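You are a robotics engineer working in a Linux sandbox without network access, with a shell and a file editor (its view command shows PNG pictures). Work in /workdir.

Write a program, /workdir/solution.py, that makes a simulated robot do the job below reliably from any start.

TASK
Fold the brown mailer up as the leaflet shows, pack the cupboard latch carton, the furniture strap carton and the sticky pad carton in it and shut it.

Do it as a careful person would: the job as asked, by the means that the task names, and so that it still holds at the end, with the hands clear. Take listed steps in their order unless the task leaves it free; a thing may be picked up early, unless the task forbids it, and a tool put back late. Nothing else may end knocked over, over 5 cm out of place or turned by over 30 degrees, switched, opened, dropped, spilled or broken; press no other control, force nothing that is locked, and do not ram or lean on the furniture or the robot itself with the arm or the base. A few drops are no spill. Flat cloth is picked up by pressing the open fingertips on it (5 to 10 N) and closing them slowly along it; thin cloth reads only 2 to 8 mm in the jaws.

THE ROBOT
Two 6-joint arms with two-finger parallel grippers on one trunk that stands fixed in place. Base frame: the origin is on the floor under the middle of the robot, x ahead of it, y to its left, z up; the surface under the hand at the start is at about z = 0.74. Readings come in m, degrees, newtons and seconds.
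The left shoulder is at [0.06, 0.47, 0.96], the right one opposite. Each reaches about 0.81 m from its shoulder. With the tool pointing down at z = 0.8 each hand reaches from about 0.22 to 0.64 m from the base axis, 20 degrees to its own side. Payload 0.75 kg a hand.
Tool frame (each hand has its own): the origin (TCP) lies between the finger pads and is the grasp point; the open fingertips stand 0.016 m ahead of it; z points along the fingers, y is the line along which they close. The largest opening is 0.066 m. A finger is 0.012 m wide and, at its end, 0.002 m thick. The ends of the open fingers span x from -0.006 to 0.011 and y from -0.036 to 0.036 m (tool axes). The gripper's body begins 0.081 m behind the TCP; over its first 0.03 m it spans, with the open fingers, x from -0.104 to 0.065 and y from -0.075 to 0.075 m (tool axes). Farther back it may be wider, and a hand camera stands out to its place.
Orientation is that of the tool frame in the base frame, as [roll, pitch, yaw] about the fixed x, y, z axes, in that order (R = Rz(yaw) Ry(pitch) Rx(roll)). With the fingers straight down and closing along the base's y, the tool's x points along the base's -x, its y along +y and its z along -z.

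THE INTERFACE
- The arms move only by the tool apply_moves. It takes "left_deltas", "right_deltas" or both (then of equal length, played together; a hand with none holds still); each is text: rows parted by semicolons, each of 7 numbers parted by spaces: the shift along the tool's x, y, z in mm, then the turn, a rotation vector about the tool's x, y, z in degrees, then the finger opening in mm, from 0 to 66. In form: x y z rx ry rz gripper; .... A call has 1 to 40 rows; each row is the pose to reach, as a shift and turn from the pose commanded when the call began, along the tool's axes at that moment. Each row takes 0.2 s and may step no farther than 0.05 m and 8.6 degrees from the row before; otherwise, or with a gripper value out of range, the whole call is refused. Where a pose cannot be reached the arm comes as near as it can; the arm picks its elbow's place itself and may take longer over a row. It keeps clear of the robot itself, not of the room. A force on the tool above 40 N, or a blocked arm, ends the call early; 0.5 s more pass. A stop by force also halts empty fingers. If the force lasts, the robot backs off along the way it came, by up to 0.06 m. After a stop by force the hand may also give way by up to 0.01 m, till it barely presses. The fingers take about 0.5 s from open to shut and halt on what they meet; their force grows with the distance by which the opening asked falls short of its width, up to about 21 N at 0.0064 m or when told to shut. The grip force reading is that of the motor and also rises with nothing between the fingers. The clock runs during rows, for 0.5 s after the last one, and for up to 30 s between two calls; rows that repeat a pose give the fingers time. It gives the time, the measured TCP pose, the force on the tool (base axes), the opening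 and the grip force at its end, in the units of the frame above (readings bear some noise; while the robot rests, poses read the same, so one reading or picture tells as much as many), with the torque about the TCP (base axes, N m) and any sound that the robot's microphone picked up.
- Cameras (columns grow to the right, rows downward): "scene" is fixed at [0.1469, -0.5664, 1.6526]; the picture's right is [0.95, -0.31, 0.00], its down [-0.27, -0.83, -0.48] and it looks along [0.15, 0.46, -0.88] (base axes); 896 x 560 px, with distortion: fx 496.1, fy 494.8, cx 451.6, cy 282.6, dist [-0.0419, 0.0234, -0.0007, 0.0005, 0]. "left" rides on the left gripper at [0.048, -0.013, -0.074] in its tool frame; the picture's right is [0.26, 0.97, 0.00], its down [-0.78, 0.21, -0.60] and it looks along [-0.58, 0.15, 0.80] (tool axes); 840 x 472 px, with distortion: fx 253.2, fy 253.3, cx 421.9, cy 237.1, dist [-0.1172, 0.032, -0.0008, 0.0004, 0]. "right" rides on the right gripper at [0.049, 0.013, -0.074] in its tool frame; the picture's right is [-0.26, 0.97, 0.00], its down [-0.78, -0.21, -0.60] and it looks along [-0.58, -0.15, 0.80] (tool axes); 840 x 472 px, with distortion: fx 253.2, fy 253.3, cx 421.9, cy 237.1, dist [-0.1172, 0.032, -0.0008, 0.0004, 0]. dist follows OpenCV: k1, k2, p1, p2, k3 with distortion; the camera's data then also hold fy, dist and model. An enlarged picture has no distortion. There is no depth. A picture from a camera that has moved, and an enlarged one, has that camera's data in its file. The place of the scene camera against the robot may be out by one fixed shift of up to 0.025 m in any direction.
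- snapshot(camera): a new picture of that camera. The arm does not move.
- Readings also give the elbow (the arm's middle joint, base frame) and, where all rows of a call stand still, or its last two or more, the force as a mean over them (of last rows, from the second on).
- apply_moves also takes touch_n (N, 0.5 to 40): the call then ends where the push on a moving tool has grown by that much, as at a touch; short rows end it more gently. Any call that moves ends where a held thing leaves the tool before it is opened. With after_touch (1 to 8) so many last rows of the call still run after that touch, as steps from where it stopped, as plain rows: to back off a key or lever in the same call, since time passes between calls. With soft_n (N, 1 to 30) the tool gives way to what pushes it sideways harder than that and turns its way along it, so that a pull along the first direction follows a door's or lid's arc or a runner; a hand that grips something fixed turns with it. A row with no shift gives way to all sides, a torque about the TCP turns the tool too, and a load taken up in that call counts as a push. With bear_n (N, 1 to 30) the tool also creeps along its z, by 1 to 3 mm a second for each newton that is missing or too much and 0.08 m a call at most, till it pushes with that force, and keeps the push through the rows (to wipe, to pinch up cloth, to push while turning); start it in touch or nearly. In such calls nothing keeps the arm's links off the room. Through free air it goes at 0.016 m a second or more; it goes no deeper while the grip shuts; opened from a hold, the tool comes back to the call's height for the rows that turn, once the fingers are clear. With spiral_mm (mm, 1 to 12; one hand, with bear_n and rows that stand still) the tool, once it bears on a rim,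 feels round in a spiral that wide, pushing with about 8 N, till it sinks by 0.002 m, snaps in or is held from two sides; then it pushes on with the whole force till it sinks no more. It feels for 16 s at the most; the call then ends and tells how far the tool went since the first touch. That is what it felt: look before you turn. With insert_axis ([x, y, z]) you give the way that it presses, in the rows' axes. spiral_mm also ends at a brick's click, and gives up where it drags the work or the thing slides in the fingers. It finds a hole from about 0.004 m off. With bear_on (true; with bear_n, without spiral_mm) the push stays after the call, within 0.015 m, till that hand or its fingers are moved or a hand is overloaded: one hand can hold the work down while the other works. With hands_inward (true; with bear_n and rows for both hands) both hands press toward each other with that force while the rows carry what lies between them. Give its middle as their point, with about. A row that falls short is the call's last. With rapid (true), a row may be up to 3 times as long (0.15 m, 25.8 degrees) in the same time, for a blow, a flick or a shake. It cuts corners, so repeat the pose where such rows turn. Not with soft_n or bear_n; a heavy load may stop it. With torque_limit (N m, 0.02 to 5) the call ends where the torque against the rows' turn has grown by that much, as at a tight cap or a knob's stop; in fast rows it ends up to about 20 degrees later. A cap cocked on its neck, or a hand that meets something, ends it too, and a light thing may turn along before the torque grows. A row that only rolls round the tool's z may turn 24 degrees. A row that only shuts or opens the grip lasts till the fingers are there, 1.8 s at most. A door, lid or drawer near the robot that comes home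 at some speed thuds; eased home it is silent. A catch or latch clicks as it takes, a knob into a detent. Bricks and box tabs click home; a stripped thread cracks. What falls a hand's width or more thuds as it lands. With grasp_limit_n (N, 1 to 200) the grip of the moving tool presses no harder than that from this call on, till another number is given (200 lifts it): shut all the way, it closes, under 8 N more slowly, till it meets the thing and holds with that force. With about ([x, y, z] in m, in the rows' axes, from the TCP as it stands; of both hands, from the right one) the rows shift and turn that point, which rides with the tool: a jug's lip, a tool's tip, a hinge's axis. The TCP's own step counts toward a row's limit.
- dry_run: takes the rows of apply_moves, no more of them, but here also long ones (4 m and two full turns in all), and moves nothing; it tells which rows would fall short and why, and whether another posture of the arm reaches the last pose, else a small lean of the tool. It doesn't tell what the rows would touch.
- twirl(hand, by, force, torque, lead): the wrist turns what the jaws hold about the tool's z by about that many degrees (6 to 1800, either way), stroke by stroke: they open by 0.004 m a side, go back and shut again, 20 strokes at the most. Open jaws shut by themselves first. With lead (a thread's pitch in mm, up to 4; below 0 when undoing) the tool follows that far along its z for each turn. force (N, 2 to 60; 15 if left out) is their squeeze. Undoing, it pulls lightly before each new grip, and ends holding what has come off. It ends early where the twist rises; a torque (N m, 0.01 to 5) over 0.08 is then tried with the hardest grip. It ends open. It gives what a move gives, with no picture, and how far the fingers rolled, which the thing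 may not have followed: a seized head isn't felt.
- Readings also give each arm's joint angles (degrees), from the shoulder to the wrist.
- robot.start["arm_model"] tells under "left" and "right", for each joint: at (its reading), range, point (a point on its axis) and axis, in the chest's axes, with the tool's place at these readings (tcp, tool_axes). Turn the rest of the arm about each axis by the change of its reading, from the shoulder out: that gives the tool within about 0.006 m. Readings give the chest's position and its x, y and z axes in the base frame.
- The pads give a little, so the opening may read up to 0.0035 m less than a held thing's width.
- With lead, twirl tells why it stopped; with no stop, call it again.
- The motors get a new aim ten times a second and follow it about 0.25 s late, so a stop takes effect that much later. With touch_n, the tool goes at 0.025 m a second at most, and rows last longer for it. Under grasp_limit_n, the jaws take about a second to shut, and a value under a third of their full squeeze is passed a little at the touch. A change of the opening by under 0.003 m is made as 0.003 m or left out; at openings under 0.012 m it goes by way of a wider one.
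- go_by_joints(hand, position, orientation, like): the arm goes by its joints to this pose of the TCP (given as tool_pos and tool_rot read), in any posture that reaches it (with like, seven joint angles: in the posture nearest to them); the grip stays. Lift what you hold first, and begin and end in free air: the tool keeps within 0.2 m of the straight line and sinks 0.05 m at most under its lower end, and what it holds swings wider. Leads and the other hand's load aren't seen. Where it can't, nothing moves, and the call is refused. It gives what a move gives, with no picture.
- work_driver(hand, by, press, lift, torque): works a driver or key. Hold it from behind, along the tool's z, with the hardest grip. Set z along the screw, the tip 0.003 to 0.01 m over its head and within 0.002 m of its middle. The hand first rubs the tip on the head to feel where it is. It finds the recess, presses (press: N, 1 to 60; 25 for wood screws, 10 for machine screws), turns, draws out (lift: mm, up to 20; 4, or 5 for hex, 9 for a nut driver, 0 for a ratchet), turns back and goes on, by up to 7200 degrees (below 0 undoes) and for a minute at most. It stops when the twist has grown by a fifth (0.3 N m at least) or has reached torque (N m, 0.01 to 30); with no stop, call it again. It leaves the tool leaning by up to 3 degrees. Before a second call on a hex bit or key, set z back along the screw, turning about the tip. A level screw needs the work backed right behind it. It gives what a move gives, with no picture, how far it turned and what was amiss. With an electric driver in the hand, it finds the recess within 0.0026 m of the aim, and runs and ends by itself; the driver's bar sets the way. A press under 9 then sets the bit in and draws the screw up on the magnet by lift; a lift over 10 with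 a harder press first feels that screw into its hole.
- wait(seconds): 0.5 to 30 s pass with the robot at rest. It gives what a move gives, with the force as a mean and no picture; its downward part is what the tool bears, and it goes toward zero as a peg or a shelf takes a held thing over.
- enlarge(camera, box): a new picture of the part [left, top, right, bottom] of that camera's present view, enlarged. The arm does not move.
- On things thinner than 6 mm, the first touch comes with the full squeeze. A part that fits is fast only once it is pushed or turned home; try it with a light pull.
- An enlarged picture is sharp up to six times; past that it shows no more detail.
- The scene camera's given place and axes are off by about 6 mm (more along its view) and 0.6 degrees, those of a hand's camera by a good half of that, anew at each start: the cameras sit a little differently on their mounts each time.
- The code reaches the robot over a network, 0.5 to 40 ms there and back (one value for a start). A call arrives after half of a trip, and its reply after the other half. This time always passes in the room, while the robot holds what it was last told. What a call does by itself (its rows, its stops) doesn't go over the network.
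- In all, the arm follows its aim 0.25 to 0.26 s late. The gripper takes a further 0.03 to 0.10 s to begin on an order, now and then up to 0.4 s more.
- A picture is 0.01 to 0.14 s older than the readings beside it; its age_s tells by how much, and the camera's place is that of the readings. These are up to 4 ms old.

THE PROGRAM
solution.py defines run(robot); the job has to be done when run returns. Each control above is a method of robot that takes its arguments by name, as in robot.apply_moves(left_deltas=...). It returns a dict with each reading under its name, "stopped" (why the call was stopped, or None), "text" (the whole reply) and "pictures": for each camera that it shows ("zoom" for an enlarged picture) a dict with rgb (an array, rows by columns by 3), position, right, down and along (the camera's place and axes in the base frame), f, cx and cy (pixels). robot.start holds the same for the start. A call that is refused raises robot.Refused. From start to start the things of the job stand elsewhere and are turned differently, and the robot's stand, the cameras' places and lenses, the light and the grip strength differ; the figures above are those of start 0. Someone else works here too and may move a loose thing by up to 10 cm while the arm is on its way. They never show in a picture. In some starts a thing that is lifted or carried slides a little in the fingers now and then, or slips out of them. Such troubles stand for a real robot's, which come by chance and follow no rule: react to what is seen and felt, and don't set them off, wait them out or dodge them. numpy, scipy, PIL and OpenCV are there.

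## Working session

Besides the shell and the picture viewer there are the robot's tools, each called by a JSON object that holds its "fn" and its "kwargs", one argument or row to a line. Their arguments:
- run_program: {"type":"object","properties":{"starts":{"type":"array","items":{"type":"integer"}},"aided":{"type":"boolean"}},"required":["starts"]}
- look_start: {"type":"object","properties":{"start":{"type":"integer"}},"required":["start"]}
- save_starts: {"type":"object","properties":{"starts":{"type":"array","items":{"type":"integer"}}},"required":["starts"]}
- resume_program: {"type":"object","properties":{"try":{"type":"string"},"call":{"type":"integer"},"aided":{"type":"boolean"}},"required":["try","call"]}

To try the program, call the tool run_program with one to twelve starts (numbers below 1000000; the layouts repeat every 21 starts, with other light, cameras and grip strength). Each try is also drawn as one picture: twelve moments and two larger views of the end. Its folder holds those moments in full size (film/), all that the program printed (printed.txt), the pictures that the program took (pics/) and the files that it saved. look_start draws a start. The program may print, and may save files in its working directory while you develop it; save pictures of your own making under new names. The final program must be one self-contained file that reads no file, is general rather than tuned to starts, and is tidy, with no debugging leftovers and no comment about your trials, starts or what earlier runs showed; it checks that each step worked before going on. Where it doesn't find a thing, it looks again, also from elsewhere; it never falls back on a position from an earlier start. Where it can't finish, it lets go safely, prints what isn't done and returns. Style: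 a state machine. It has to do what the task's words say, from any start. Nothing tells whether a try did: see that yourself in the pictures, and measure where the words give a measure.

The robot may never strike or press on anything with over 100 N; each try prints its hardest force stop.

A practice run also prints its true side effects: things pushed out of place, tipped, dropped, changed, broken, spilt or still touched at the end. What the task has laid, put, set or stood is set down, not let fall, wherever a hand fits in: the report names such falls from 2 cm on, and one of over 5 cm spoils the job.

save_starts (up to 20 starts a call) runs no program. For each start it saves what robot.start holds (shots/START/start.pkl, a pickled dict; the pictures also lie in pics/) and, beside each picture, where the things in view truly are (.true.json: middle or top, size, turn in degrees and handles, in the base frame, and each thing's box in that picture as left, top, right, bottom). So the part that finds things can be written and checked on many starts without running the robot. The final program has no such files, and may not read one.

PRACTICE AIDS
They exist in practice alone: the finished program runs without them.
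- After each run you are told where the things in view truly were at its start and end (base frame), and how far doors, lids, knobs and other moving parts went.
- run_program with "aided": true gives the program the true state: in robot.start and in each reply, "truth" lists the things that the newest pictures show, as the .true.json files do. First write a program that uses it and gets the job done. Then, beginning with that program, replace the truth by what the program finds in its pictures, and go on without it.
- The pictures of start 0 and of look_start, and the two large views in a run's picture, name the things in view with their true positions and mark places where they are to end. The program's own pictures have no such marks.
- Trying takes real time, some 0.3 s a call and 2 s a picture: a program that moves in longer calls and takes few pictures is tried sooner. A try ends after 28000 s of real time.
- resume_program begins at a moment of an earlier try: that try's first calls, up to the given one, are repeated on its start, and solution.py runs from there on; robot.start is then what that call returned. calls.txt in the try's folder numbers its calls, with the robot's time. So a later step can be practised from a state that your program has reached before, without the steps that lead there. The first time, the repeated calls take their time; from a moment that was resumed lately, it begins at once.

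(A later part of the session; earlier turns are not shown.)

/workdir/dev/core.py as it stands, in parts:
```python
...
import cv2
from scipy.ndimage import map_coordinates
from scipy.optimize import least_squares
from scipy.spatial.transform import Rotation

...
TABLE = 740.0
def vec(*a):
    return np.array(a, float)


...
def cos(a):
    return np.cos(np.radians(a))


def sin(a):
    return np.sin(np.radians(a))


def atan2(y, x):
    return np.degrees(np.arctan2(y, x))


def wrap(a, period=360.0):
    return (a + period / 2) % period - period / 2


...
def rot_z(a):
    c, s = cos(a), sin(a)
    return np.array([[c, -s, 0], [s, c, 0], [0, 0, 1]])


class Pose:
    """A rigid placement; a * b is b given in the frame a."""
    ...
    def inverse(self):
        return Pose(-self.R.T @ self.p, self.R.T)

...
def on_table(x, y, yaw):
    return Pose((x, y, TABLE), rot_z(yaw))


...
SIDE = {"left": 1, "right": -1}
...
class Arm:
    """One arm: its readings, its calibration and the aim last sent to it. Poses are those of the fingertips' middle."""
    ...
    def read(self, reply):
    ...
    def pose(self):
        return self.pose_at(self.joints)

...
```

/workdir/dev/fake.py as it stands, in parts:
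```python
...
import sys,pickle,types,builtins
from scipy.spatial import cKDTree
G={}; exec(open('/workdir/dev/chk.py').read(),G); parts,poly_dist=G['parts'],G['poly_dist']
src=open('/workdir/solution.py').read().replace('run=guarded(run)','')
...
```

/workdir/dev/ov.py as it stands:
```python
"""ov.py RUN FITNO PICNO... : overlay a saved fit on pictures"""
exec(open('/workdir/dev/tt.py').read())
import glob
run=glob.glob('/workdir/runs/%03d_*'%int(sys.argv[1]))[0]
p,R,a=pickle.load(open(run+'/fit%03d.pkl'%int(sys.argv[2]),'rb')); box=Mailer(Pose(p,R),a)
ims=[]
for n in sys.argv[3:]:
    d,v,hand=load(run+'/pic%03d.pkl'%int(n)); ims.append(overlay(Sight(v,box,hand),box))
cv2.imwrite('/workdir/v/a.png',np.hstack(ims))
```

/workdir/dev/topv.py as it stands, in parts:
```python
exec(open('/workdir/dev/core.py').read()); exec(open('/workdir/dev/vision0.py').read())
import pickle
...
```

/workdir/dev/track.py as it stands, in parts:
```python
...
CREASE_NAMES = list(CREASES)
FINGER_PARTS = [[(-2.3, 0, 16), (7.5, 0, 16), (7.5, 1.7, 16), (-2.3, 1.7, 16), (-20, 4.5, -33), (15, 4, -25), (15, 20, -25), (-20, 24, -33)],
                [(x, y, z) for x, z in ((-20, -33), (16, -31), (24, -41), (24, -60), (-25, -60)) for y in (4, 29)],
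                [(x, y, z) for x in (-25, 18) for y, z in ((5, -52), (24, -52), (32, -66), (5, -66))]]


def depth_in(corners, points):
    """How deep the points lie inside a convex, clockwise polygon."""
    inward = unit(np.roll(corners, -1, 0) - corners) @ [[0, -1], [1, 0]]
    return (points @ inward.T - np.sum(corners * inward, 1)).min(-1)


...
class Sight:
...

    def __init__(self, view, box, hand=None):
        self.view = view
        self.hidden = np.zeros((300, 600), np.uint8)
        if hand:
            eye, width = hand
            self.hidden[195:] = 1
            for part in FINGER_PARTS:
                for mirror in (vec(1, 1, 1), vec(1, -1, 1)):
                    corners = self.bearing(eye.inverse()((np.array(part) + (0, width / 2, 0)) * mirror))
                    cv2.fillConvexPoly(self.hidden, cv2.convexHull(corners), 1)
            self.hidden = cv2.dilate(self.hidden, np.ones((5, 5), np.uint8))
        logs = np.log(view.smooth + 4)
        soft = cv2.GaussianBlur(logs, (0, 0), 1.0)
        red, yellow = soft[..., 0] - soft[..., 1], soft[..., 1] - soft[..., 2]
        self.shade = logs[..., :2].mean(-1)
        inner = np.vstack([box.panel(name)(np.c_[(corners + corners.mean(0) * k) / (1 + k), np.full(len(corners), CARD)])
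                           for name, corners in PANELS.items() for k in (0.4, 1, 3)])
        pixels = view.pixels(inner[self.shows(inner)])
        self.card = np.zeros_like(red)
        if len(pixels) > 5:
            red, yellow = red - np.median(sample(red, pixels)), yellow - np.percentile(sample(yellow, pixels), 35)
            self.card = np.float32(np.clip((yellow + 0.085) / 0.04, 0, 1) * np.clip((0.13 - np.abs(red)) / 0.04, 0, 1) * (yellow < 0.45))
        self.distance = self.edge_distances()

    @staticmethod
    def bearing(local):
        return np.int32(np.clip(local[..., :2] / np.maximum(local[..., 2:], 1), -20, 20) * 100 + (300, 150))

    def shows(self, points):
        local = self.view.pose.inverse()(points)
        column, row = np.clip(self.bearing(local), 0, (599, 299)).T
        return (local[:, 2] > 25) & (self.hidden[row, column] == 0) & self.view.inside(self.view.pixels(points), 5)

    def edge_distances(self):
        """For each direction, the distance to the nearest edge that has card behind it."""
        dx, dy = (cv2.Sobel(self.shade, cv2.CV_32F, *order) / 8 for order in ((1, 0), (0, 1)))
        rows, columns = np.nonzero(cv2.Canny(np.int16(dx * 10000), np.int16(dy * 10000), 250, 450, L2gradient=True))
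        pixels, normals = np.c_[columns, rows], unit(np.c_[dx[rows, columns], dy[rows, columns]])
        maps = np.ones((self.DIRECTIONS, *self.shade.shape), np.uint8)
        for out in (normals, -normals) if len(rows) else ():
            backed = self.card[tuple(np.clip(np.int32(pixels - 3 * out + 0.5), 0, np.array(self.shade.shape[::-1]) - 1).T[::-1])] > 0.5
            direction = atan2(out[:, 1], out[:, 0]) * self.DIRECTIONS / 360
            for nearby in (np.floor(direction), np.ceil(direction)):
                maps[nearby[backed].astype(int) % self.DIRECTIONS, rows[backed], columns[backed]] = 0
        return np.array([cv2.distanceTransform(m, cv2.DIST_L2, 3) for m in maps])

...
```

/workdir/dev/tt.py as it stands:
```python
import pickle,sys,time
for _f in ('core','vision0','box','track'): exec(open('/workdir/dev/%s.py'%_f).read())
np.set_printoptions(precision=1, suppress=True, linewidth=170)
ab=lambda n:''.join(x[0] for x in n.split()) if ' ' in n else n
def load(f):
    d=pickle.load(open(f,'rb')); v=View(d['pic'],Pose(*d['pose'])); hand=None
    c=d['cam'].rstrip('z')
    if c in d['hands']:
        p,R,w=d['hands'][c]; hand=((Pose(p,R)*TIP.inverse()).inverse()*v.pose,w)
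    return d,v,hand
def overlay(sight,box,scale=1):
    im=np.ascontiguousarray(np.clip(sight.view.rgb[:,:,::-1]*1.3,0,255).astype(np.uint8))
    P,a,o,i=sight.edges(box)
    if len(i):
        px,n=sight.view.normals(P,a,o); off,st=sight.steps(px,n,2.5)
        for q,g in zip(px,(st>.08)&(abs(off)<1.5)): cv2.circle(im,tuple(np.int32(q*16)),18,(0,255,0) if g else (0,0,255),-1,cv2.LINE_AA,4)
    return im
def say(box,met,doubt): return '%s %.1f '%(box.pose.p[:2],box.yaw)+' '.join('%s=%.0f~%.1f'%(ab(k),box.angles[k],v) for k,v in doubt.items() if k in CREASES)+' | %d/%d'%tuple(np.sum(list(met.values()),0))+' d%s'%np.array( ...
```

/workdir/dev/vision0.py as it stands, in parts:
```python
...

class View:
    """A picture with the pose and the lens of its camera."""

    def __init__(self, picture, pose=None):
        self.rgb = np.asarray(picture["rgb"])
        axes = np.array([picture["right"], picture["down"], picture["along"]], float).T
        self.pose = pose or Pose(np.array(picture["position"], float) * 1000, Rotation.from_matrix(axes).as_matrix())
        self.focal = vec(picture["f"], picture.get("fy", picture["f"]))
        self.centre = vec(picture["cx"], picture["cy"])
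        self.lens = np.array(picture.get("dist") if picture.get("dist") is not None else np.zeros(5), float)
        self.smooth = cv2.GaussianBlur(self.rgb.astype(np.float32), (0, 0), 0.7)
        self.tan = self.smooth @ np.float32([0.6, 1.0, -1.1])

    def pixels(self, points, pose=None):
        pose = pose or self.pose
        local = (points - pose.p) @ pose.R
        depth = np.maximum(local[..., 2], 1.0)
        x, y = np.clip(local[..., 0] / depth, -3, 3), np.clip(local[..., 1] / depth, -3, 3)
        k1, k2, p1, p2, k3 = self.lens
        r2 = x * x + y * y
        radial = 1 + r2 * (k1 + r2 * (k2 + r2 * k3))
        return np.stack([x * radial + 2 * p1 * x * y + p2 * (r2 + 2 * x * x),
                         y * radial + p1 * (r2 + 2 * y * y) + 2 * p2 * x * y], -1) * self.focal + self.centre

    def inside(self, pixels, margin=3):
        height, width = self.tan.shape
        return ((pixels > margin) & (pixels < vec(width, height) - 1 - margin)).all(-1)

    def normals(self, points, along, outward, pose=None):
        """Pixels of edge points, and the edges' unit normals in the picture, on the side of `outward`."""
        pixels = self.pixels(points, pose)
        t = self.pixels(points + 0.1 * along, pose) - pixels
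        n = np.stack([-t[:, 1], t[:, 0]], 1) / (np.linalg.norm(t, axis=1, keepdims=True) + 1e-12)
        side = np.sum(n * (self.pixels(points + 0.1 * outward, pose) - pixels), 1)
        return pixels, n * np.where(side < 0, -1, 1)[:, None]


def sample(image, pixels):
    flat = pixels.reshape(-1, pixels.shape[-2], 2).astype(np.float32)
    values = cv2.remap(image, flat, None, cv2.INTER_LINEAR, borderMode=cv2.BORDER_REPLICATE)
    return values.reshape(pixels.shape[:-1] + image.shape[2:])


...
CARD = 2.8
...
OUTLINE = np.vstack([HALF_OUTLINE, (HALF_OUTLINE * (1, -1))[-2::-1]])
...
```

View /workdir/v/a.png

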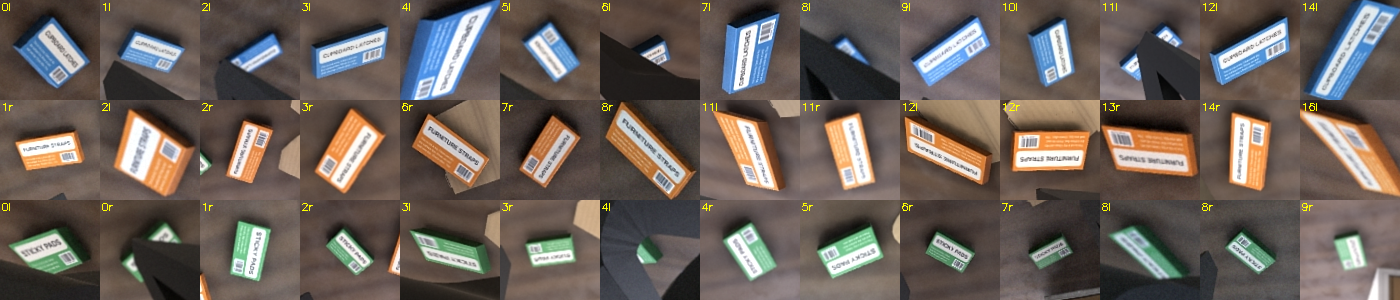

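```bash
cd /workdir/dev; cat > find.py <<'E'


# ---------------------------------------------------------------- finding things on the table

def seek_blank(view):
    """The flat blank's likeliest place in one picture, and how well its shape is matched there."""
    cell, half = 5.0, 64
    xs, ys = np.arange(-250, 900, cell), np.arange(-750, 750, cell)
    ground = np.stack([*np.meshgrid(xs, ys, indexing="ij"), np.full((len(xs), len(ys)), TABLE + CARD)], -1)
    seen = view.shows(ground) & (ground[..., 0] > 150) & (ground[..., 0] < 680)
    if seen.sum() < 2000:
        return None, 0.0
    tan = sample(view.tan, view.pixels(ground))
    plan = np.float32(np.clip((tan / np.percentile(tan[seen], 96) - 0.68) / 0.12, -1, 1) * seen)
    best = (0.0, None)
    for yaw in range(-180, 180, 4):
        shape = np.zeros((2 * half + 1,) * 2, np.uint8)
        cv2.fillPoly(shape, [np.int32((OUTLINE @ rot_z(yaw)[:2, :2].T / cell + half + 0.5)[:, ::-1])], 1)
        score = cv2.matchTemplate(plan, np.float32(2.0 * shape - cv2.dilate(shape, np.ones((13, 13)))), cv2.TM_CCORR) / shape.sum()
        i, j = np.unravel_index(np.argmax(score), score.shape)
        if score[i, j] > best[0]:
            best = score[i, j], on_table(xs[i + half], ys[j + half], yaw)
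    return best[1], best[0]


# Each carton: its size, and the range of hue and the least saturation of its print.
CARTONS = {"cupboard latch carton": (vec(105, 50, 17), (195, 228), 0.45),
           "furniture strap carton": (vec(95, 46, 16), (14, 31), 0.6),
           "sticky pad carton": (vec(70, 42, 16), (105, 165), 0.27)}
CUBE = np.array([(a, b, c) for a in (-0.5, 0.5) for b in (-0.5, 0.5) for c in (0, 1)])
ROSE = np.array([(cos(a), sin(a)) for a in range(0, 360, 10)])


class Carton:
    """A carton as it lies: the pose of its foot's middle, its length, width and height there, and how far the picture departs from that."""

    def __init__(self, name, pose, size, misfit=0.0):
        self.name, self.pose, self.size, self.misfit = name, pose, size, misfit

    def at(self, pose):
        return Carton(self.name, pose, self.size)

    def footprint(self, margin=0.0):
        """Points all over its foot, grown by the margin."""
        grid = np.linspace(-0.5, 0.5, 9)
        return self.pose(np.array([(a, b, 0) for a in grid for b in grid]) * (self.size + 2 * margin))


def carton_outlines(view, name):
    """Outlines of the patches that have a carton's colour, each with its label, the largest first."""
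    _, (low, high), least = CARTONS[name]
    hue, saturation, value = cv2.split(cv2.cvtColor(view.smooth, cv2.COLOR_RGB2HSV))
    strong = (hue > low) & (hue < high) & (saturation > least) & (value > 45)
    count, labels, stats, _ = cv2.connectedComponentsWithStats(cv2.dilate(np.uint8(strong), np.ones((7, 7))))
    for k in 1 + np.argsort(-stats[1:, 4])[:4]:
        patch = strong & (labels == k)
        if patch.sum() < 25:
            continue
        bright, full = np.percentile(value[patch], 70), np.percentile(saturation[patch], 70)
        patch &= (saturation > 0.8 * full) & (value > 0.35 * bright)
        near = np.zeros(patch.shape, np.uint8)
        cv2.fillConvexPoly(near, cv2.convexHull(cv2.findNonZero(np.uint8(patch))), 1)
        near = cv2.dilate(near, np.ones((int(0.3 * np.sqrt(near.sum())) | 1,) * 2)) > 0
        label = near & (value > 0.85 * bright) & (saturation < 0.22)
        printed = near & (hue > low - 6) & (hue < high) & (saturation > 0.8 * full) & (value > 0.3 * bright)
        whole = cv2.morphologyEx(np.uint8(patch | label | printed), cv2.MORPH_CLOSE, np.ones((3, 3)))
        parts = cv2.connectedComponents(whole)[1]
        yield cv2.convexHull(cv2.findNonZero(np.uint8(np.isin(parts, parts[patch]))))[:, 0].astype(float)


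def fit_carton(view, name, outline, floor, loose=0.0):
    """The carton, lying on any of its faces at a height within about `loose` of `floor`, whose silhouette is most like the outline."""
    extent, fits = (outline @ ROSE.T).max(0) + 0.3, []
    for handicap, order in ((0, (0, 1, 2)), (0.5, (0, 2, 1)), (1, (1, 2, 0))):
        size = CARTONS[name][0][list(order)]
        middle, sides, yaw = cv2.minAreaRect(np.float32(view.on_plane(outline, floor + size[2] / 2)[:, :2]))
        scale = np.linalg.norm(vec(*middle, floor) - view.pose.p) / view.focal[0]

        def placed(x):
            return Pose((x[0], x[1], floor + loose * x[3]), rot_z(x[2]))

        def misfits(x):
            return np.r_[((view.pixels(placed(x)(CUBE * size)) @ ROSE.T).max(0) - extent) * scale, x[3]]

        fit = min((least_squares(misfits, (*middle, yaw + quarter, 0), method="lm", max_nfev=100) for quarter in (0, 90)), key=lambda f: f.cost)
        fits.append(Carton(name, placed(fit.x), size, np.sqrt(2 * fit.cost / len(ROSE)) + handicap))
    return min(fits, key=lambda carton: carton.misfit)


def seek_carton(view, name, floor=TABLE, loose=0.0):
    """The patch within the arms' reach that is most like the carton, or None."""
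    found = []
    for outline in carton_outlines(view, name):
        points = view.on_plane(outline, floor + 8)
        span = np.linalg.norm(points - points.mean(0), axis=1).max()
        if 12 < span < 130 and 130 < points[:, 0].mean() < 720 and abs(points[:, 1].mean()) < 620:
            found.append(fit_carton(view, name, outline, floor, loose))
    return min((carton for carton in found if carton.misfit < 15), key=lambda carton: carton.misfit, default=None)
E
python3 - <<'E'
s=open('/workdir/dev/vision0.py').read()
s=s.replace('''class View:
    """A picture with the pose and the lens of its camera."""

    def __init__(self, picture, pose=None):
''','''FINGER_PARTS = [[(-2.3, 0, 16), (7.5, 0, 16), (7.5, 1.7, 16), (-2.3, 1.7, 16), (-20, 4.5, -33), (15, 4, -25), (15, 20, -25), (-20, 24, -33)],
                [(x, y, z) for x, z in ((-20, -33), (16, -31), (24, -41), (24, -60), (-25, -60)) for y in (4, 29)],
                [(x, y, z) for x in (-25, 18) for y, z in ((5, -52), (24, -52), (32, -66), (5, -66))]]


class View:
    """A picture with the pose and the lens of its camera; `hand` is a hand camera's place on the gripper, with the fingers' opening."""

    def __init__(self, picture, pose=None, hand=None):
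''')
s=s.replace('''        self.tan = self.smooth @ np.float32([0.6, 1.0, -1.1])
''','''        self.tan = self.smooth @ np.float32([0.6, 1.0, -1.1])
        self.hidden = np.zeros((300, 600), np.uint8)
        if hand:
            eye, width = hand
            self.hidden[195:] = 1
            for part in FINGER_PARTS:
                for mirror in (vec(1, 1, 1), vec(1, -1, 1)):
                    corners = self.bearing(eye.inverse()((np.array(part) + (0, width / 2, 0)) * mirror))
                    cv2.fillConvexPoly(self.hidden, cv2.convexHull(corners), 1)
            self.hidden = cv2.dilate(self.hidden, np.ones((5, 5), np.uint8))

    @staticmethod
    def bearing(local):
        return np.int32(np.clip(local[..., :2] / np.maximum(local[..., 2:], 1), -20, 20) * 100 + (300, 150))

    def shows(self, points):
        """Whether the points lie in the picture, clear of the camera's own gripper."""
        local = self.pose.inverse()(points)
        cell = np.clip(self.bearing(local), 0, (599, 299))
        return (local[..., 2] > 25) & (self.hidden[cell[..., 1], cell[..., 0]] == 0) & self.inside(self.pixels(points), 5)

    def on_plane(self, pixels, height):
        """Where the pixels' rays meet a level plane."""
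        K = np.array([[self.focal[0], 0, self.centre[0]], [0, self.focal[1], self.centre[1]], [0, 0, 1]])
        rays = np.c_[cv2.undistortPoints(pixels[:, None], K, self.lens)[:, 0], np.ones(len(pixels))] @ self.pose.R.T
        return self.pose.p + rays * (height - self.pose.p[2]) / np.minimum(rays[:, 2:], -0.05)
''')
open('/workdir/dev/vision0.py','w').write(s)
s=open('/workdir/dev/track.py').read()
a=s.index('FINGER_PARTS'); b=s.index('def depth_in'); s=s[:a]+'\n\n'+s[b:]
a=s.index('        self.hidden = np.zeros'); b=s.index('        logs = np.log'); s=s[:a]+s[b:]
a=s.index('    @staticmethod\n    def bearing'); b=s.index('    def edge_distances'); s=s[:a]+s[b:]
s=s.replace('self.shows(','self.view.shows(').replace('def __init__(self, view, box, hand=None)','def __init__(self, view, box)').replace('inner[self.view.shows(inner)]','inner[view.shows(inner)]')
open('/workdir/dev/track.py','w').write(s)
s=open('/workdir/dev/tt.py').read()
s=s.replace("'track')","'track','find')").replace("    return d,v,hand","    return d,View(d['pic'],Pose(*d['pose']),hand),hand")
open('/workdir/dev/tt.py','w').write(s)
E
sed -i 's/Sight(v,box,hand)/Sight(v,box)/' ov.py
cat > t2.py <<'E'
exec(open('/workdir/dev/tt.py').read()); import json
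for n in range(20):
    S=pickle.load(open(f'/workdir/shots/{n}/start.pkl','rb')); out=[]
    for c in('left','right','scene'):
        A=Arm(c,S) if c in SIDE else None
        v=View(S['pictures'][c],None,(A.eye,66) if A else None)
        d=json.load(open(f'/workdir/shots/{n}/pics/000_{c}.true.json')); T={t['name']:t for t in (d if isinstance(d,list) else d['things'])}
        t0=time.time(); b,sc=seek_blank(v); t1=time.time()
        if 'brown mailer' in T and b: t=T['brown mailer']; out.append('%s B%.2f(%.0f,%.0f,%.0f)'%(c[0],sc,*(b.p[:2]-np.array(t['centre'][:2])*1000),wrap(atan2(b.R[1,0],b.R[0,0])-t['yaw']-90)))
        else: out.append('%s b%.2f'%(c[0],sc))
        for k in CARTONS:
            f=seek_carton(v,k)
            if f and k in T: out.append('%s%.1f(%.0f,%.0f,%.0f)%s'%(k[0],f.misfit,*(f.pose.p[:2]-np.array(T[k]['centre'][:2])*1000),wrap(atan2(f.pose.R[1,0],f.pose.R[0,0])-T[k]['yaw'],180),'' if f.size[2]<20 else 'E'))
            elif f: out.append('%s?%.1f@%.0f,%.0f'%(k[0],f.misfit,*f.pose.p[:2]))
            elif k in T: out.append(k[0]+'-')
    print(n,' '.join(out))
print(t1-t0)
E
python3 t2.py
```

```text
0 l B0.64(4,-5,-3) c4.8(36,-5,-6) f- s8.7(-13,-17,0) r B0.36(-1,-30,1) c- f9.2(14,-22,-7) s- s B1.00(4,0,1) c11.4(0,-7,0) f1.1(0,1,-0) s-
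1 l B0.67(0,-26,0) c6.5(-5,-27,1) f- s10.0(8,-45,1)E r B0.57(-10,4,4) c- f7.3(-1,29,-13)E s1.9(-0,11,3) s B1.04(0,-6,0) c6.8(-2,-0,-0) f- s4.6(-9,-12,-22)E
2 l B0.82(-43,-30,-5) c- f14.2(-82,-34,-6)E s- r B0.74(-13,25,-1) c- f7.1(-36,17,-19)E s4.4(-31,25,9)E s B1.33(2,-10,-1) c1.7(3,-9,1) f2.7(3,-10,-1) s3.8(4,-16,9)
3 l B0.83(4,-10,2) c5.5(-10,-11,1) f- s4.3(10,-20,3) r B0.87(4,-5,-2) c- f0.7(-2,-5,-1) s7.7(-17,2,-8)E s B1.42(-1,0,-2) c3.2(-3,2,1) f7.0(-20,-2,-24) s7.3(-6,0,-0)
4 l B0.75(7,-3,2) c2.7(-10,-3,6) f- s- r B0.36(127,-23,-114) c- f6.1(22,1,0)E s4.2(3,-10,3) s B1.01(17,-3,-2) c3.4(11,3,0)E f14.9(-12,-0,67) s10.3(8,2,-90)
5 l B0.98(7,9,-2) c5.2(1,14,3) f12.7(8,35,-3)E s- r B0.43(22,24,-6) c- f- s3.4(-24,2,-16)E s B0.68(37,-1,2) c3.4(26,1,1) f3.5(23,-6,-0) s-
6 l B0.75(-1,-10,0) c- f- s- r B0.69(14,-20,0) c- f4.3(2,-4,0) s3.8(-5,-5,3)E s B0.62(4,15,0) c8.6(-31,21,-33)E f5.1(-5,19,8) s13.8(-15,33,9)
7 l B0.77(0,7,-3) c1.6(13,16,-1) f- s- r B0.69(0,-23,1) c- f4.5(4,-12,-3) s7.2(-12,-7,-18)E s B0.89(15,-13,1) c2.7(8,-12,1) f- s6.0(16,-20,6)
8 l B0.84(-11,5,-1) c- f- s14.4(-32,21,10) r B0.61(9,35,-5) c- f3.5(-15,36,-1) s5.4(-18,29,-2) s B0.84(-16,5,-1) c- f9.8(-13,-15,27)E s4.8(-19,13,5)E
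9 l B0.98(21,-23,2) c4.2(8,-22,1) f- s- r B0.53(-24,22,2) c- f- s- s B1.33(6,-3,2) c3.6(2,4,2) f- s6.2(8,-3,-30)
10 l B1.09(-11,2,0) c4.0(1,4,-1) f- s4.4(-16,1,-5) r B0.53(4,17,0) c- f13.5(17,22,-3)E s3.9(-3,15,1) s B1.27(9,-28,0) c1.3(1,-15,-0) f13.8(-20,-36,78) s4.1(7,-40,-12)
11 l B0.86(9,-5,-1) c- f5.3(-0,-19,0) s- r B0.47(4,30,3) c- f- s2.7(-0,24,2) s B1.15(4,-20,-1) c0.7(5,-5,1) f8.5(2,-17,-3) s2.0(2,-43,9)
12 l B0.90(-4,-12,-2) c6.2(16,-17,-3) f1.0(-9,-22,-2) s- r B0.48(-9,-47,6) c- f2.1(3,-16,3) s9.7(22,-20,-2)E s B1.32(6,-7,-2) c3.3(7,-8,1) f4.1(4,-11,-1) s4.0(2,-10,-4)
13 l B0.42(-9,-8,-2) c- f- s- r B0.70(-9,-33,2) c- f3.2(-6,-35,-0) s14.5(3,-21,-71) s B1.24(-4,7,-2) c2.2(-7,7,-2) f0.8(-8,-3,-1) s2.5(-13,4,3)E
14 l B1.12(8,3,5) c3.0(-26,-3,6) f- s3.7(35,5,1) r B0.60(3,-17,-3) c- f1.3(-14,-23,-2) s1.1(-7,-17,-2) s B1.39(8,-32,1) c0.9(-0,-19,0) f3.7(2,-43,2) s2.6(4,-43,-1)
15 l B0.64(-14,-9,-2) c5.4(-5,-14,-2) f- s13.1(-18,-16,13) r B0.53(31,41,-10) c- f12.8(0,34,24)E s5.3(-30,12,-29)E s B0.89(1,-34,-2) c- f- s7.4(4,-52,11)
16 l B0.84(-19,-7,2) c7.9(-16,-9,-1) f4.0(-18,-10,2) s11.8(-25,-4,-10) r B0.47(1,-57,2) c- f- s6.3(-2,-27,-17)E s B0.92(6,23,2) c- f13.5(-52,-1,-55)E s-
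17 l B1.05(13,-10,5) c3.6(-13,-10,3) f- s- r B0.80(-17,-5,-3) c- f7.4(-10,4,-15)E s11.8(-42,6,-8)E s B1.08(13,20,1) c- f7.4(-0,32,-21)E s9.0(11,23,2)
18 l B0.92(1,-24,6) c8.0(-26,-33,4) f- s8.1(23,-6,5) r B0.59(6,16,-6) c- f8.9(-21,8,14) s5.8(-30,2,-24)E s B0.78(56,11,122) c- f4.7(-12,-6,5) s11.7(-23,-13,2)E
19 l B1.00(17,19,-2) c1.7(20,18,2) f- s9.5(16,41,-10) r B0.47(-8,-21,2) c- f- s3.6(-1,-6,2) s B1.18(12,19,-2) c- f- s-
0.08736300468444824
```

```bash
cd /workdir/dev; cat > t3.py <<'E'
exec(open('/workdir/dev/tt.py').read()); import json
tiles={k:[] for k in CARTONS}
for n in range(20):
    S=pickle.load(open(f'/workdir/shots/{n}/start.pkl','rb'))
    for c in('left','right'):
        v=View(S['pictures'][c],None,(Arm(c,S).eye,66))
        for k in CARTONS:
            for o in list(carton_outlines(v,k))[:1]:
                if not v.inside(o,4).all(): continue
                f=fit_carton(v,k,o,TABLE,15)
                cx,cy=np.int32(o.mean(0)); im=cv2.copyMakeBorder(np.ascontiguousarray(v.rgb[:,:,::-1]),60,60,60,60,0)[cy+10:cy+110,cx+10:cx+110]
                im=cv2.resize(im,None,fx=1.6,fy=1.6); m=lambda p:np.int32((p-(cx-50,cy-50)+.5)*1.6)
                cv2.polylines(im,[m(o)],True,(0,255,255)); cv2.polylines(im,[cv2.convexHull(m(v.pixels(f.pose(CUBE*f.size))))],True,(255,0,255))
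                cv2.putText(im,f'{n}{c[0]} {f.misfit:.1f} z{f.pose.p[2]-740:.0f} h{f.size[2]:.0f}',(1,10),0,.4,(0,255,255),1); tiles[k].append(im)
rows=[]
for k,v in tiles.items():
    v=v[:20]; v+= [np.zeros_like(v[0])]*(20-len(v)); rows+=[np.hstack(v[:10]),np.hstack(v[10:])]
cv2.imwrite('/workdir/v/a.png',np.vstack(rows))
E
python3 t3.py && echo done
```

```text
done
```

View /workdir/v/a.png

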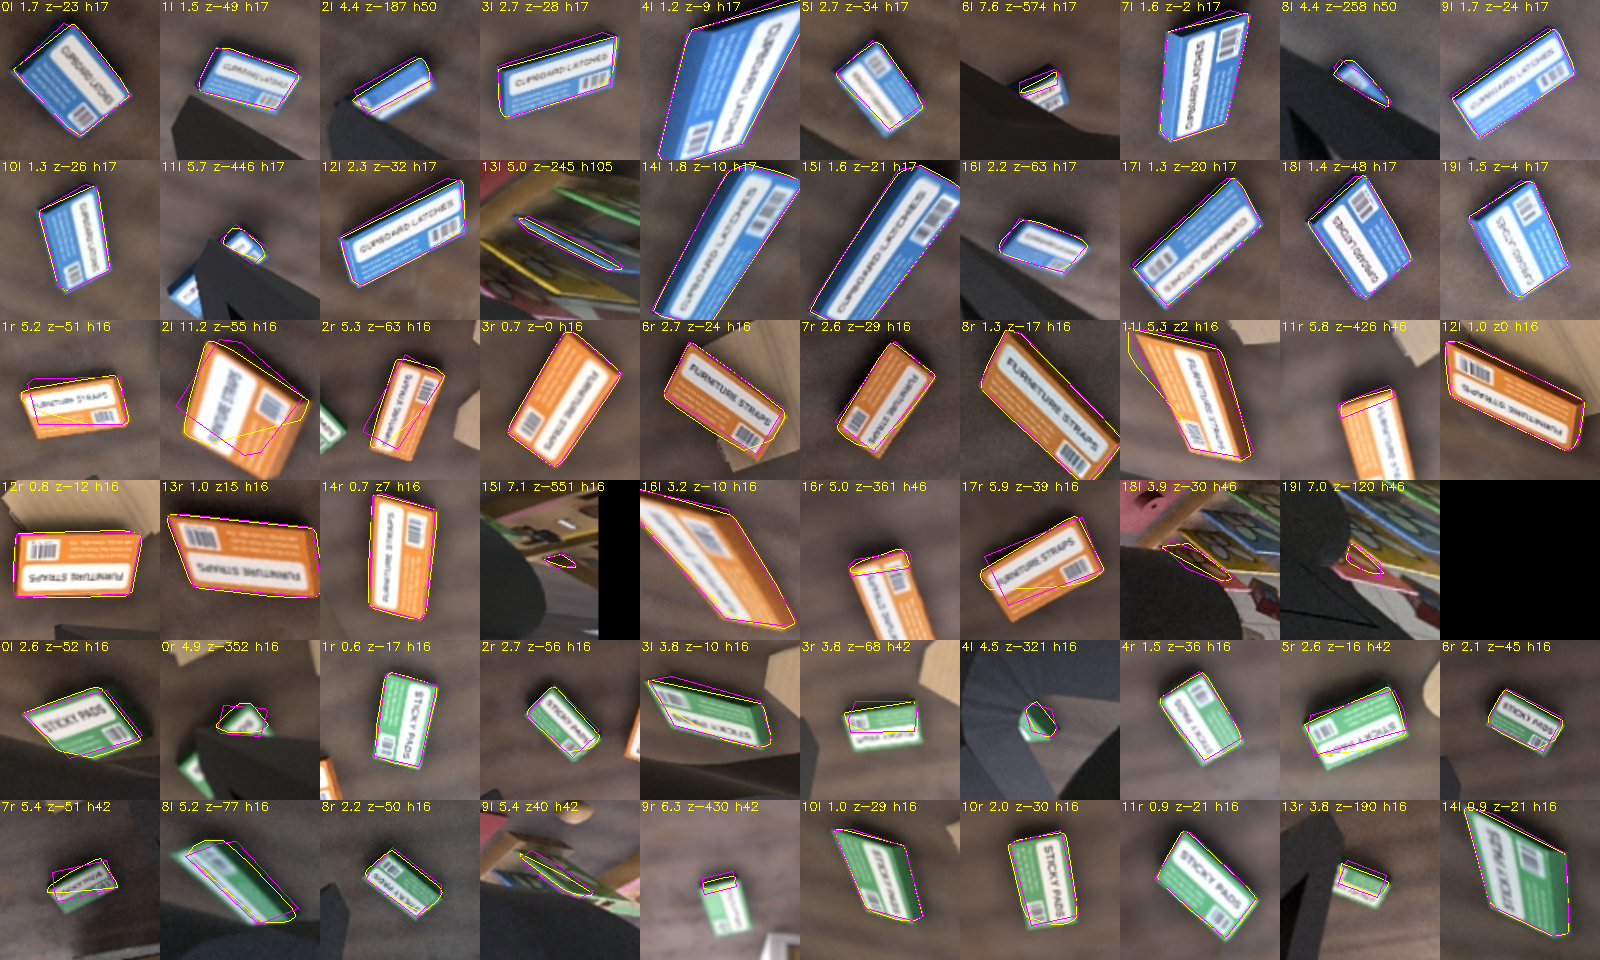

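```bash
cd /workdir/dev; python3 - <<'E'
s=open('find.py').read()
a=s.index('def carton_outlines'); b=s.index('def fit_carton')
s=s[:a]+'''def carton_outlines(view, name):
    """Outlines of the patches that have a carton's colour, each with its label, the largest first."""
    size, (low, high), least = CARTONS[name]
    hue, saturation, value = cv2.split(cv2.cvtColor(view.smooth, cv2.COLOR_RGB2HSV))
    strong = (hue > low) & (hue < high) & (saturation > least) & (value > 45)
    _, labels, stats, middles = cv2.connectedComponentsWithStats(cv2.dilate(np.uint8(strong), np.ones((7, 7))))
    for k in 1 + np.argsort(-stats[1:, 4])[:4]:
        seed, middle = strong & (labels == k), view.on_plane(middles[k:k + 1], TABLE + 10)[0]
        if seed.sum() < 25 or not (130 < middle[0] < 720 and abs(middle[1]) < 620):
            continue
        near = np.zeros(seed.shape, np.uint8)
        cv2.fillConvexPoly(near, cv2.convexHull(np.int32(view.pixels(middle + np.c_[ROSE, np.zeros(len(ROSE))] * 0.95 * size[0]))), 1)
        ring, near = cv2.dilate(near, np.ones((9, 9))) > near, near > 0
        if not ring.any() or not (seed & near).any():
            continue
        ink = np.median(view.smooth[seed & (value >= np.median(value[seed]))], 0)
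        white = view.smooth[near][np.argmax(view.smooth[near].min(1))]
        around = view.smooth[ring & ~strong]
        around = [np.median(part, 0) for part in np.array_split(around[np.argsort(around.sum(1))], 8) if len(part)]
        own = [ink * t for t in np.linspace(0.4, 1.1, 8)] + [ink + t * (white - ink) for t in np.linspace(0.1, 1, 10)]
        palette = np.sqrt(own + [colour * t for colour in around for t in np.linspace(0.3, 1.2, 7)])
        whole = np.zeros(seed.shape, np.uint8)
        whole[near] = cKDTree(palette).query(np.sqrt(view.smooth[near]))[1] < len(own)
        parts = cv2.connectedComponents(cv2.morphologyEx(whole, cv2.MORPH_OPEN, np.ones((3, 3))))[1]
        counts = np.bincount(parts[seed], minlength=2)[1:]
        if counts.any():
            yield cv2.convexHull(cv2.findNonZero(np.uint8(np.isin(parts, 1 + np.flatnonzero(counts > 0.1 * counts.max())))))[:, 0].astype(float)


'''+s[b:]
a=s.index('def seek_carton')
s=s[:a]+'''def seek_carton(view, name, floor=TABLE, loose=0.0):
    """The patch within the arms' reach that is most like the carton, or None."""
    found = [fit_carton(view, name, outline, floor, loose) for outline in carton_outlines(view, name)]
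    return min((carton for carton in found if carton.misfit < 15), key=lambda carton: carton.misfit, default=None)
'''
open('find.py','w').write(s)
s=open('core.py').read().replace('from scipy.ndimage import map_coordinates\n','').replace('from scipy.spatial.transform','from scipy.spatial import cKDTree\nfrom scipy.spatial.transform')
open('core.py','w').write(s)
E
python3 t3.py && echo done
```

```text
done
```

View /workdir/v/a.png

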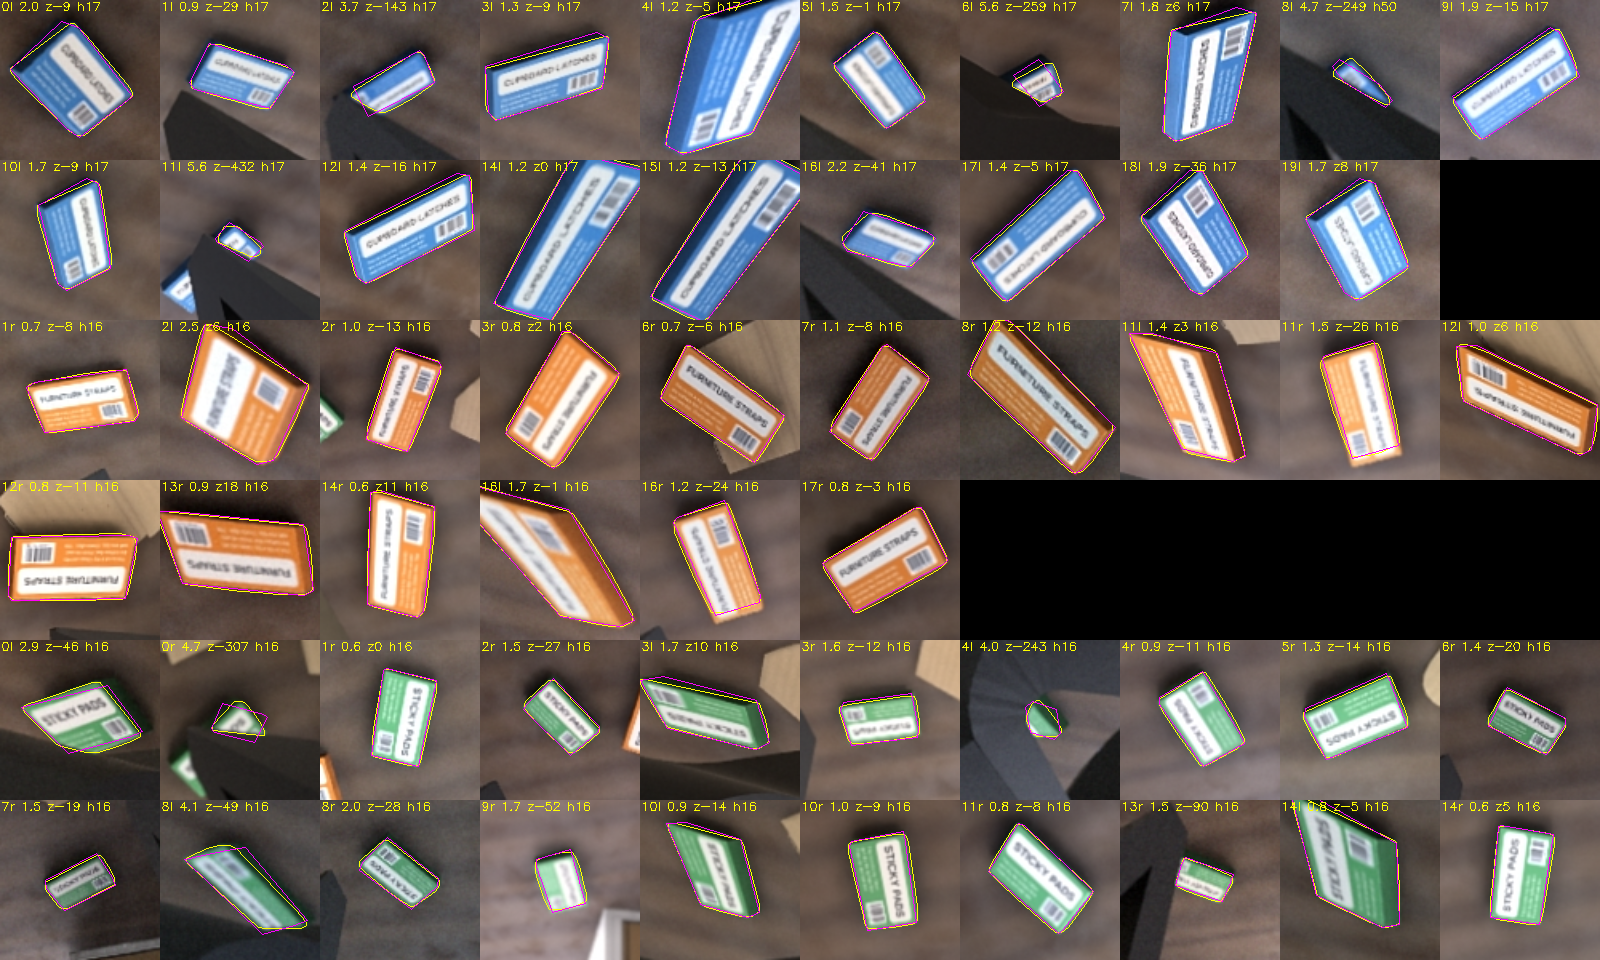

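```bash
cd /workdir; for r in 020 021 022 023 024; do echo == $r; grep -c . runs/${r}_start2/printed.txt; ls runs/${r}_start2/ck* 2>/dev/null; done; awk '/^def run/,0' runs/024_start2/solution.py | cut -c1-230; cut -c1-140 runs/024_start2/printed.txt | grep -v '^a \|lift\]' | head -40; cat dev/e10.py dev/e11.py | cut -c1-220
```

```text
== 020
35
runs/020_start2/ck_back.pkl
runs/020_start2/ck_hold.pkl
runs/020_start2/ck_up.pkl
== 021
14
== 022
34
runs/022_start2/ck_back.pkl
runs/022_start2/ck_hand.pkl
== 023
2
== 024
20
runs/024_start2/ck_front.pkl
def run(robot):
    m,ex=restore(robot,'/workdir/runs/022_start2/ck_back.pkl'); L,R=m.arms['left'],m.arms['right']
    box=Mailer(ex['blank'],{'back wall':80}); C=vec(390,0,780)
    box.pose=on_table(346,1,-13); m.move({A:[A.goal.shifted((-30,70*A.side,0))] for A in (L,R)}); film(m,C,700); true_box(m,box)
    slide(m,box,on_table(405,15,5)); film(m,C,700,'slid'); B=true_box(m,box)
    shot(m,L,'sideL'); shot(m,R,'sideR')
    H=((20,-82),(0,-1,1.05),(-1,0,0))
    m.move({R:[B*Pose((10,-150,50),tool_axes(*H[1:]))]}); press(m,R,B,*H,20,rise=20)
    w=18
    def hook(a,d=0,gap=0,push=None,step=None):
        lu=np.interp(a,(0,45,90,120,150),(13,15,15,20,28)); T=B.R@tool_axes((-np.tan(np.radians(lu)),.17,1),(0,1,0))
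        W=box.bent({'front wall':a}).panel('front wall')
        p=W((-125.4-gap,-18,0))+T[:,2]*d if a+lu<90 else W((-125.4+d,-18,-gap))
        return Way(finger_at(p,T,w,-B.R[:,0]),w,push=push,step=step)
    def force(a,radial=0,extra=0):
        W=box.bent({'front wall':a}).panel('front wall').R
        return W[:,2]*(4*(.45*a+6)/60+extra)+radial*W[:,0]
    m.move({L:[hook(0,-60)]}); shot(m,L,'front')
    m.move({L:[hook(0,-10,1.5)]}); m.settle(L)
    m.move({L:[hook(0,0,1.5,step=3),Way(push=(0,0,-6))]},free=False)
    m.move({L:[hook(0,0,0,B.R@vec(7,0,-6))]},free=False); rep(m,L,'edge',B); peek(m,L,'edge',100)
    m.move({L:[hook(a,-1,0,force(a,7),5) for a in (8,16,24,32)]},free=False); rep(m,L,'32',B); peek(m,L,'32',150)
    m.move({L:[hook(a,d,0,force(a,r),8) for a,d,r in ((42,3,4),(55,7,2),(70,9,0),(85,9,0))]},free=False); rep(m,L,'85',B); peek(m,L,'85',250)
    m.move({L:[hook(a,9,0,force(a,2),8) for a in (95,105,115,125)]},free=False); rep(m,L,'125',B); film(m,C,500,'125')
    m.move({R:[Way(R.pose,push=(0,0,0)),R.pose.shifted((8,-20,20)),R.pose.shifted((0,-100,60))]},step=20,free=False)
    for a,x in ((135,0),(145,4),(152,8)):
        m.move({L:[hook(a,9,0,force(a,3+x/2,x),6)]},free=False); rep(m,L,'a%d'%a,B); film(m,C,500,'a%d'%a)
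    m.move({L:[hook(a,9,0,force(a,1)*max(0,a-80)/70,8) for a in range(140,69,-10)]+[hook(70,-40,5)]},free=False); film(m,C,500,'free')
    shot(m,L,'after'); shot(m,R,'afterR')
    checkpoint(m,'front',blank=true_box(m,box))
run=guarded(run)
  [1 ] lbe=-25 lfe=0 rbe=-12 | base [0.35, -0.002, 0.741] -14.0 tilt 0
slid l t181.3 tip [390.6 220.8 742.8] err [ 4.  16.8 -0. ] F [ 0.7 -2.1  3.7] w0.0
slid r t181.3 tip [ 429.2 -182.8  741.9] err [ 8.  -7.6 -0.9] F [-8.  -4.  11.1] w0.0
  [2 slid] lbe=-25 lfe=0 rbe=-12 | base [0.395, 0.015, 0.741] -2.0 tilt 0
edge l t200.4 tip [-115.5  -18.3    2.5] err [ 1.1 -0.3  0.5] F [-7.   1.2  9.3] w19.2
  [6 edge] bw=80 lfe=0 rbe=-12 | base [0.395, 0.015, 0.741] -2.0 tilt 0
32 l t202.8 tip [-84.5  -7.5  41. ] err [23.   9.9  1. ] F [-0.2 -1.9 -2.9] w18.0
  [7 32] bw=80 lfe=0 rbe=-12 | base [0.398, 0.016, 0.741] -3.0 tilt 0
85 l t205.4 tip [-43.6 -12.6  66.1] err [10.9  5.2  2.8] F [-2.9  5.3  1.2] w18.0
  [8 85] bw=80 lfe=0 rbe=-12 | base [0.398, 0.016, 0.741] -3.0 tilt 0
125 l t207.6 tip [ -9.2 -10.8  50.9] err [ 5.9  7.1 -3.7] F [-0.9  2.5  1.9] w18.0
  [9 125] bw=80 lbe=-25 rbe=-12 | base [0.398, 0.016, 0.741] -3.0 tilt 0
a135 l t211.9 tip [ -7.9 -11.7  40.3] err [-0.8  6.3 -8.2] F [ 0.  -0.6  1.7] w18.0
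  [10 a135] bw=80 lbe=-25 rbe=-12 | base [0.398, 0.016, 0.741] -3.0 tilt 0
a145 l t212.9 tip [-4.2 -7.  24.9] err [ -3.8  11.1 -16.1] F [ 0.  -0.3  2.1] w18.0
  [11 a145] bw=80 lbe=-25 rbe=-12 | base [0.398, 0.016, 0.741] -3.0 tilt 0
a152 l t213.9 tip [-7.2 -4.3  9. ] err [-10.6  13.9 -26. ] F [-1.2  2.3  1.3] w18.0
  [12 a152] bw=80 lfe=0 rbe=-12 | base [0.398, 0.016, 0.741] -3.0 tilt 0
  [13 free] bw=80 lfe=0 rbe=-12 | base [0.398, 0.016, 0.741] -3.0 tilt 0
CHECKPOINT front call 205
def run(robot):
    m,ex=restore(robot,'/workdir/runs/041_start2/ck_squeezed.pkl'); H,A=m.arms['left'],m.arms['right']
    box=ex['box']; C=vec(400,-20,780); s, B = A.side, box.pose; n = A.name; o = B.R @ (0, s, 0)
    def go(tag, *ways, step=10):
        m.move({A: ways}, step=step, free=False); rep(m, A, tag, B); film(m, C, 400, tag)
    def two(lean, inward, down, v, z, roll=90, w=0):
        R = B.R @ rot_y(-17) @ rot_x(-s * lean) @ tool_axes(Z, (-cos(roll), s * sin(roll), 0))
        return Way(Pose(B((0, s * v, z)), R), w, push=-inward * o - down * Z)
    m.move({H:[Pose(H.goal.p,B.R@rot_x(-15)@B.R.T@H.goal.R)]},step=3,free=False)
    go('free', two(5,0,0,82,42,0,40), two(10,0,0,82,70,0,60), two(15,0,0,110,110,0,60), two(30,0,0,170,110,45,30), two(35,0,0,170,85))
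    go('corner', two(35,0,0,145,62), two(30,0,0,125,72), two(25,0,0,105,77),two(20,3,4,90,77), step=8)
    go('top', two(5,5,10,87.5,75), step=4)
    go('top', two(-5,3,13,86,73), step=4)
    go('top', two(-12,2,17,85,71), step=4)
    go('top', two(-15,2,22,85,70), step=4)
    checkpoint(m,'top',box=box)
    go('off', Way(A.pose, push=(0, 0, 0)), two(0,0,0,90,85), two(20,0,0,130,110), two(20,0,0,150,120,45,30), two(20,0,0,150,120,0,64))
def run(robot):
    m,ex=restore(robot,'/workdir/runs/046_start2/ck_free.pkl'); H,A=m.arms['left'],m.arms['right']
    box=ex['box']; C=vec(400,-20,780); s, B = A.side, box.pose.shifted((0,3,0)); n = A.name; o = B.R @ (0, s, 0)
    def go(tag, *ways, step=10):
        m.move({A: ways}, step=step, free=False); rep(m, A, tag, B); film(m, C, 400, tag)
    RA = B.R @ rot_x(-s * 48) @ tool_axes(Z, -X)
    top = lambda v, z, down, **k: Way(Pose(B((0, s * v, z)), RA), 0, push=- down * Z, **k)
    go('over', top(90, 100, 0), top(79, 85, 0), step=20)
    go('p', top(79, 71, 3), top(79, 70, 10, dwell=1), step=3)
    go('p', top(79, 68, 18, dwell=1), step=3)
    go('p', top(79, 67, 25, dwell=1), step=3)
    go('off', Way(A.pose, push=(0,0,0)), top(85, 100, 0), top(150, 120, 0))
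    m.robot.wait(seconds=10); film(m, C, 300, 'later')
    checkpoint(m,'clicked',box=box)
```

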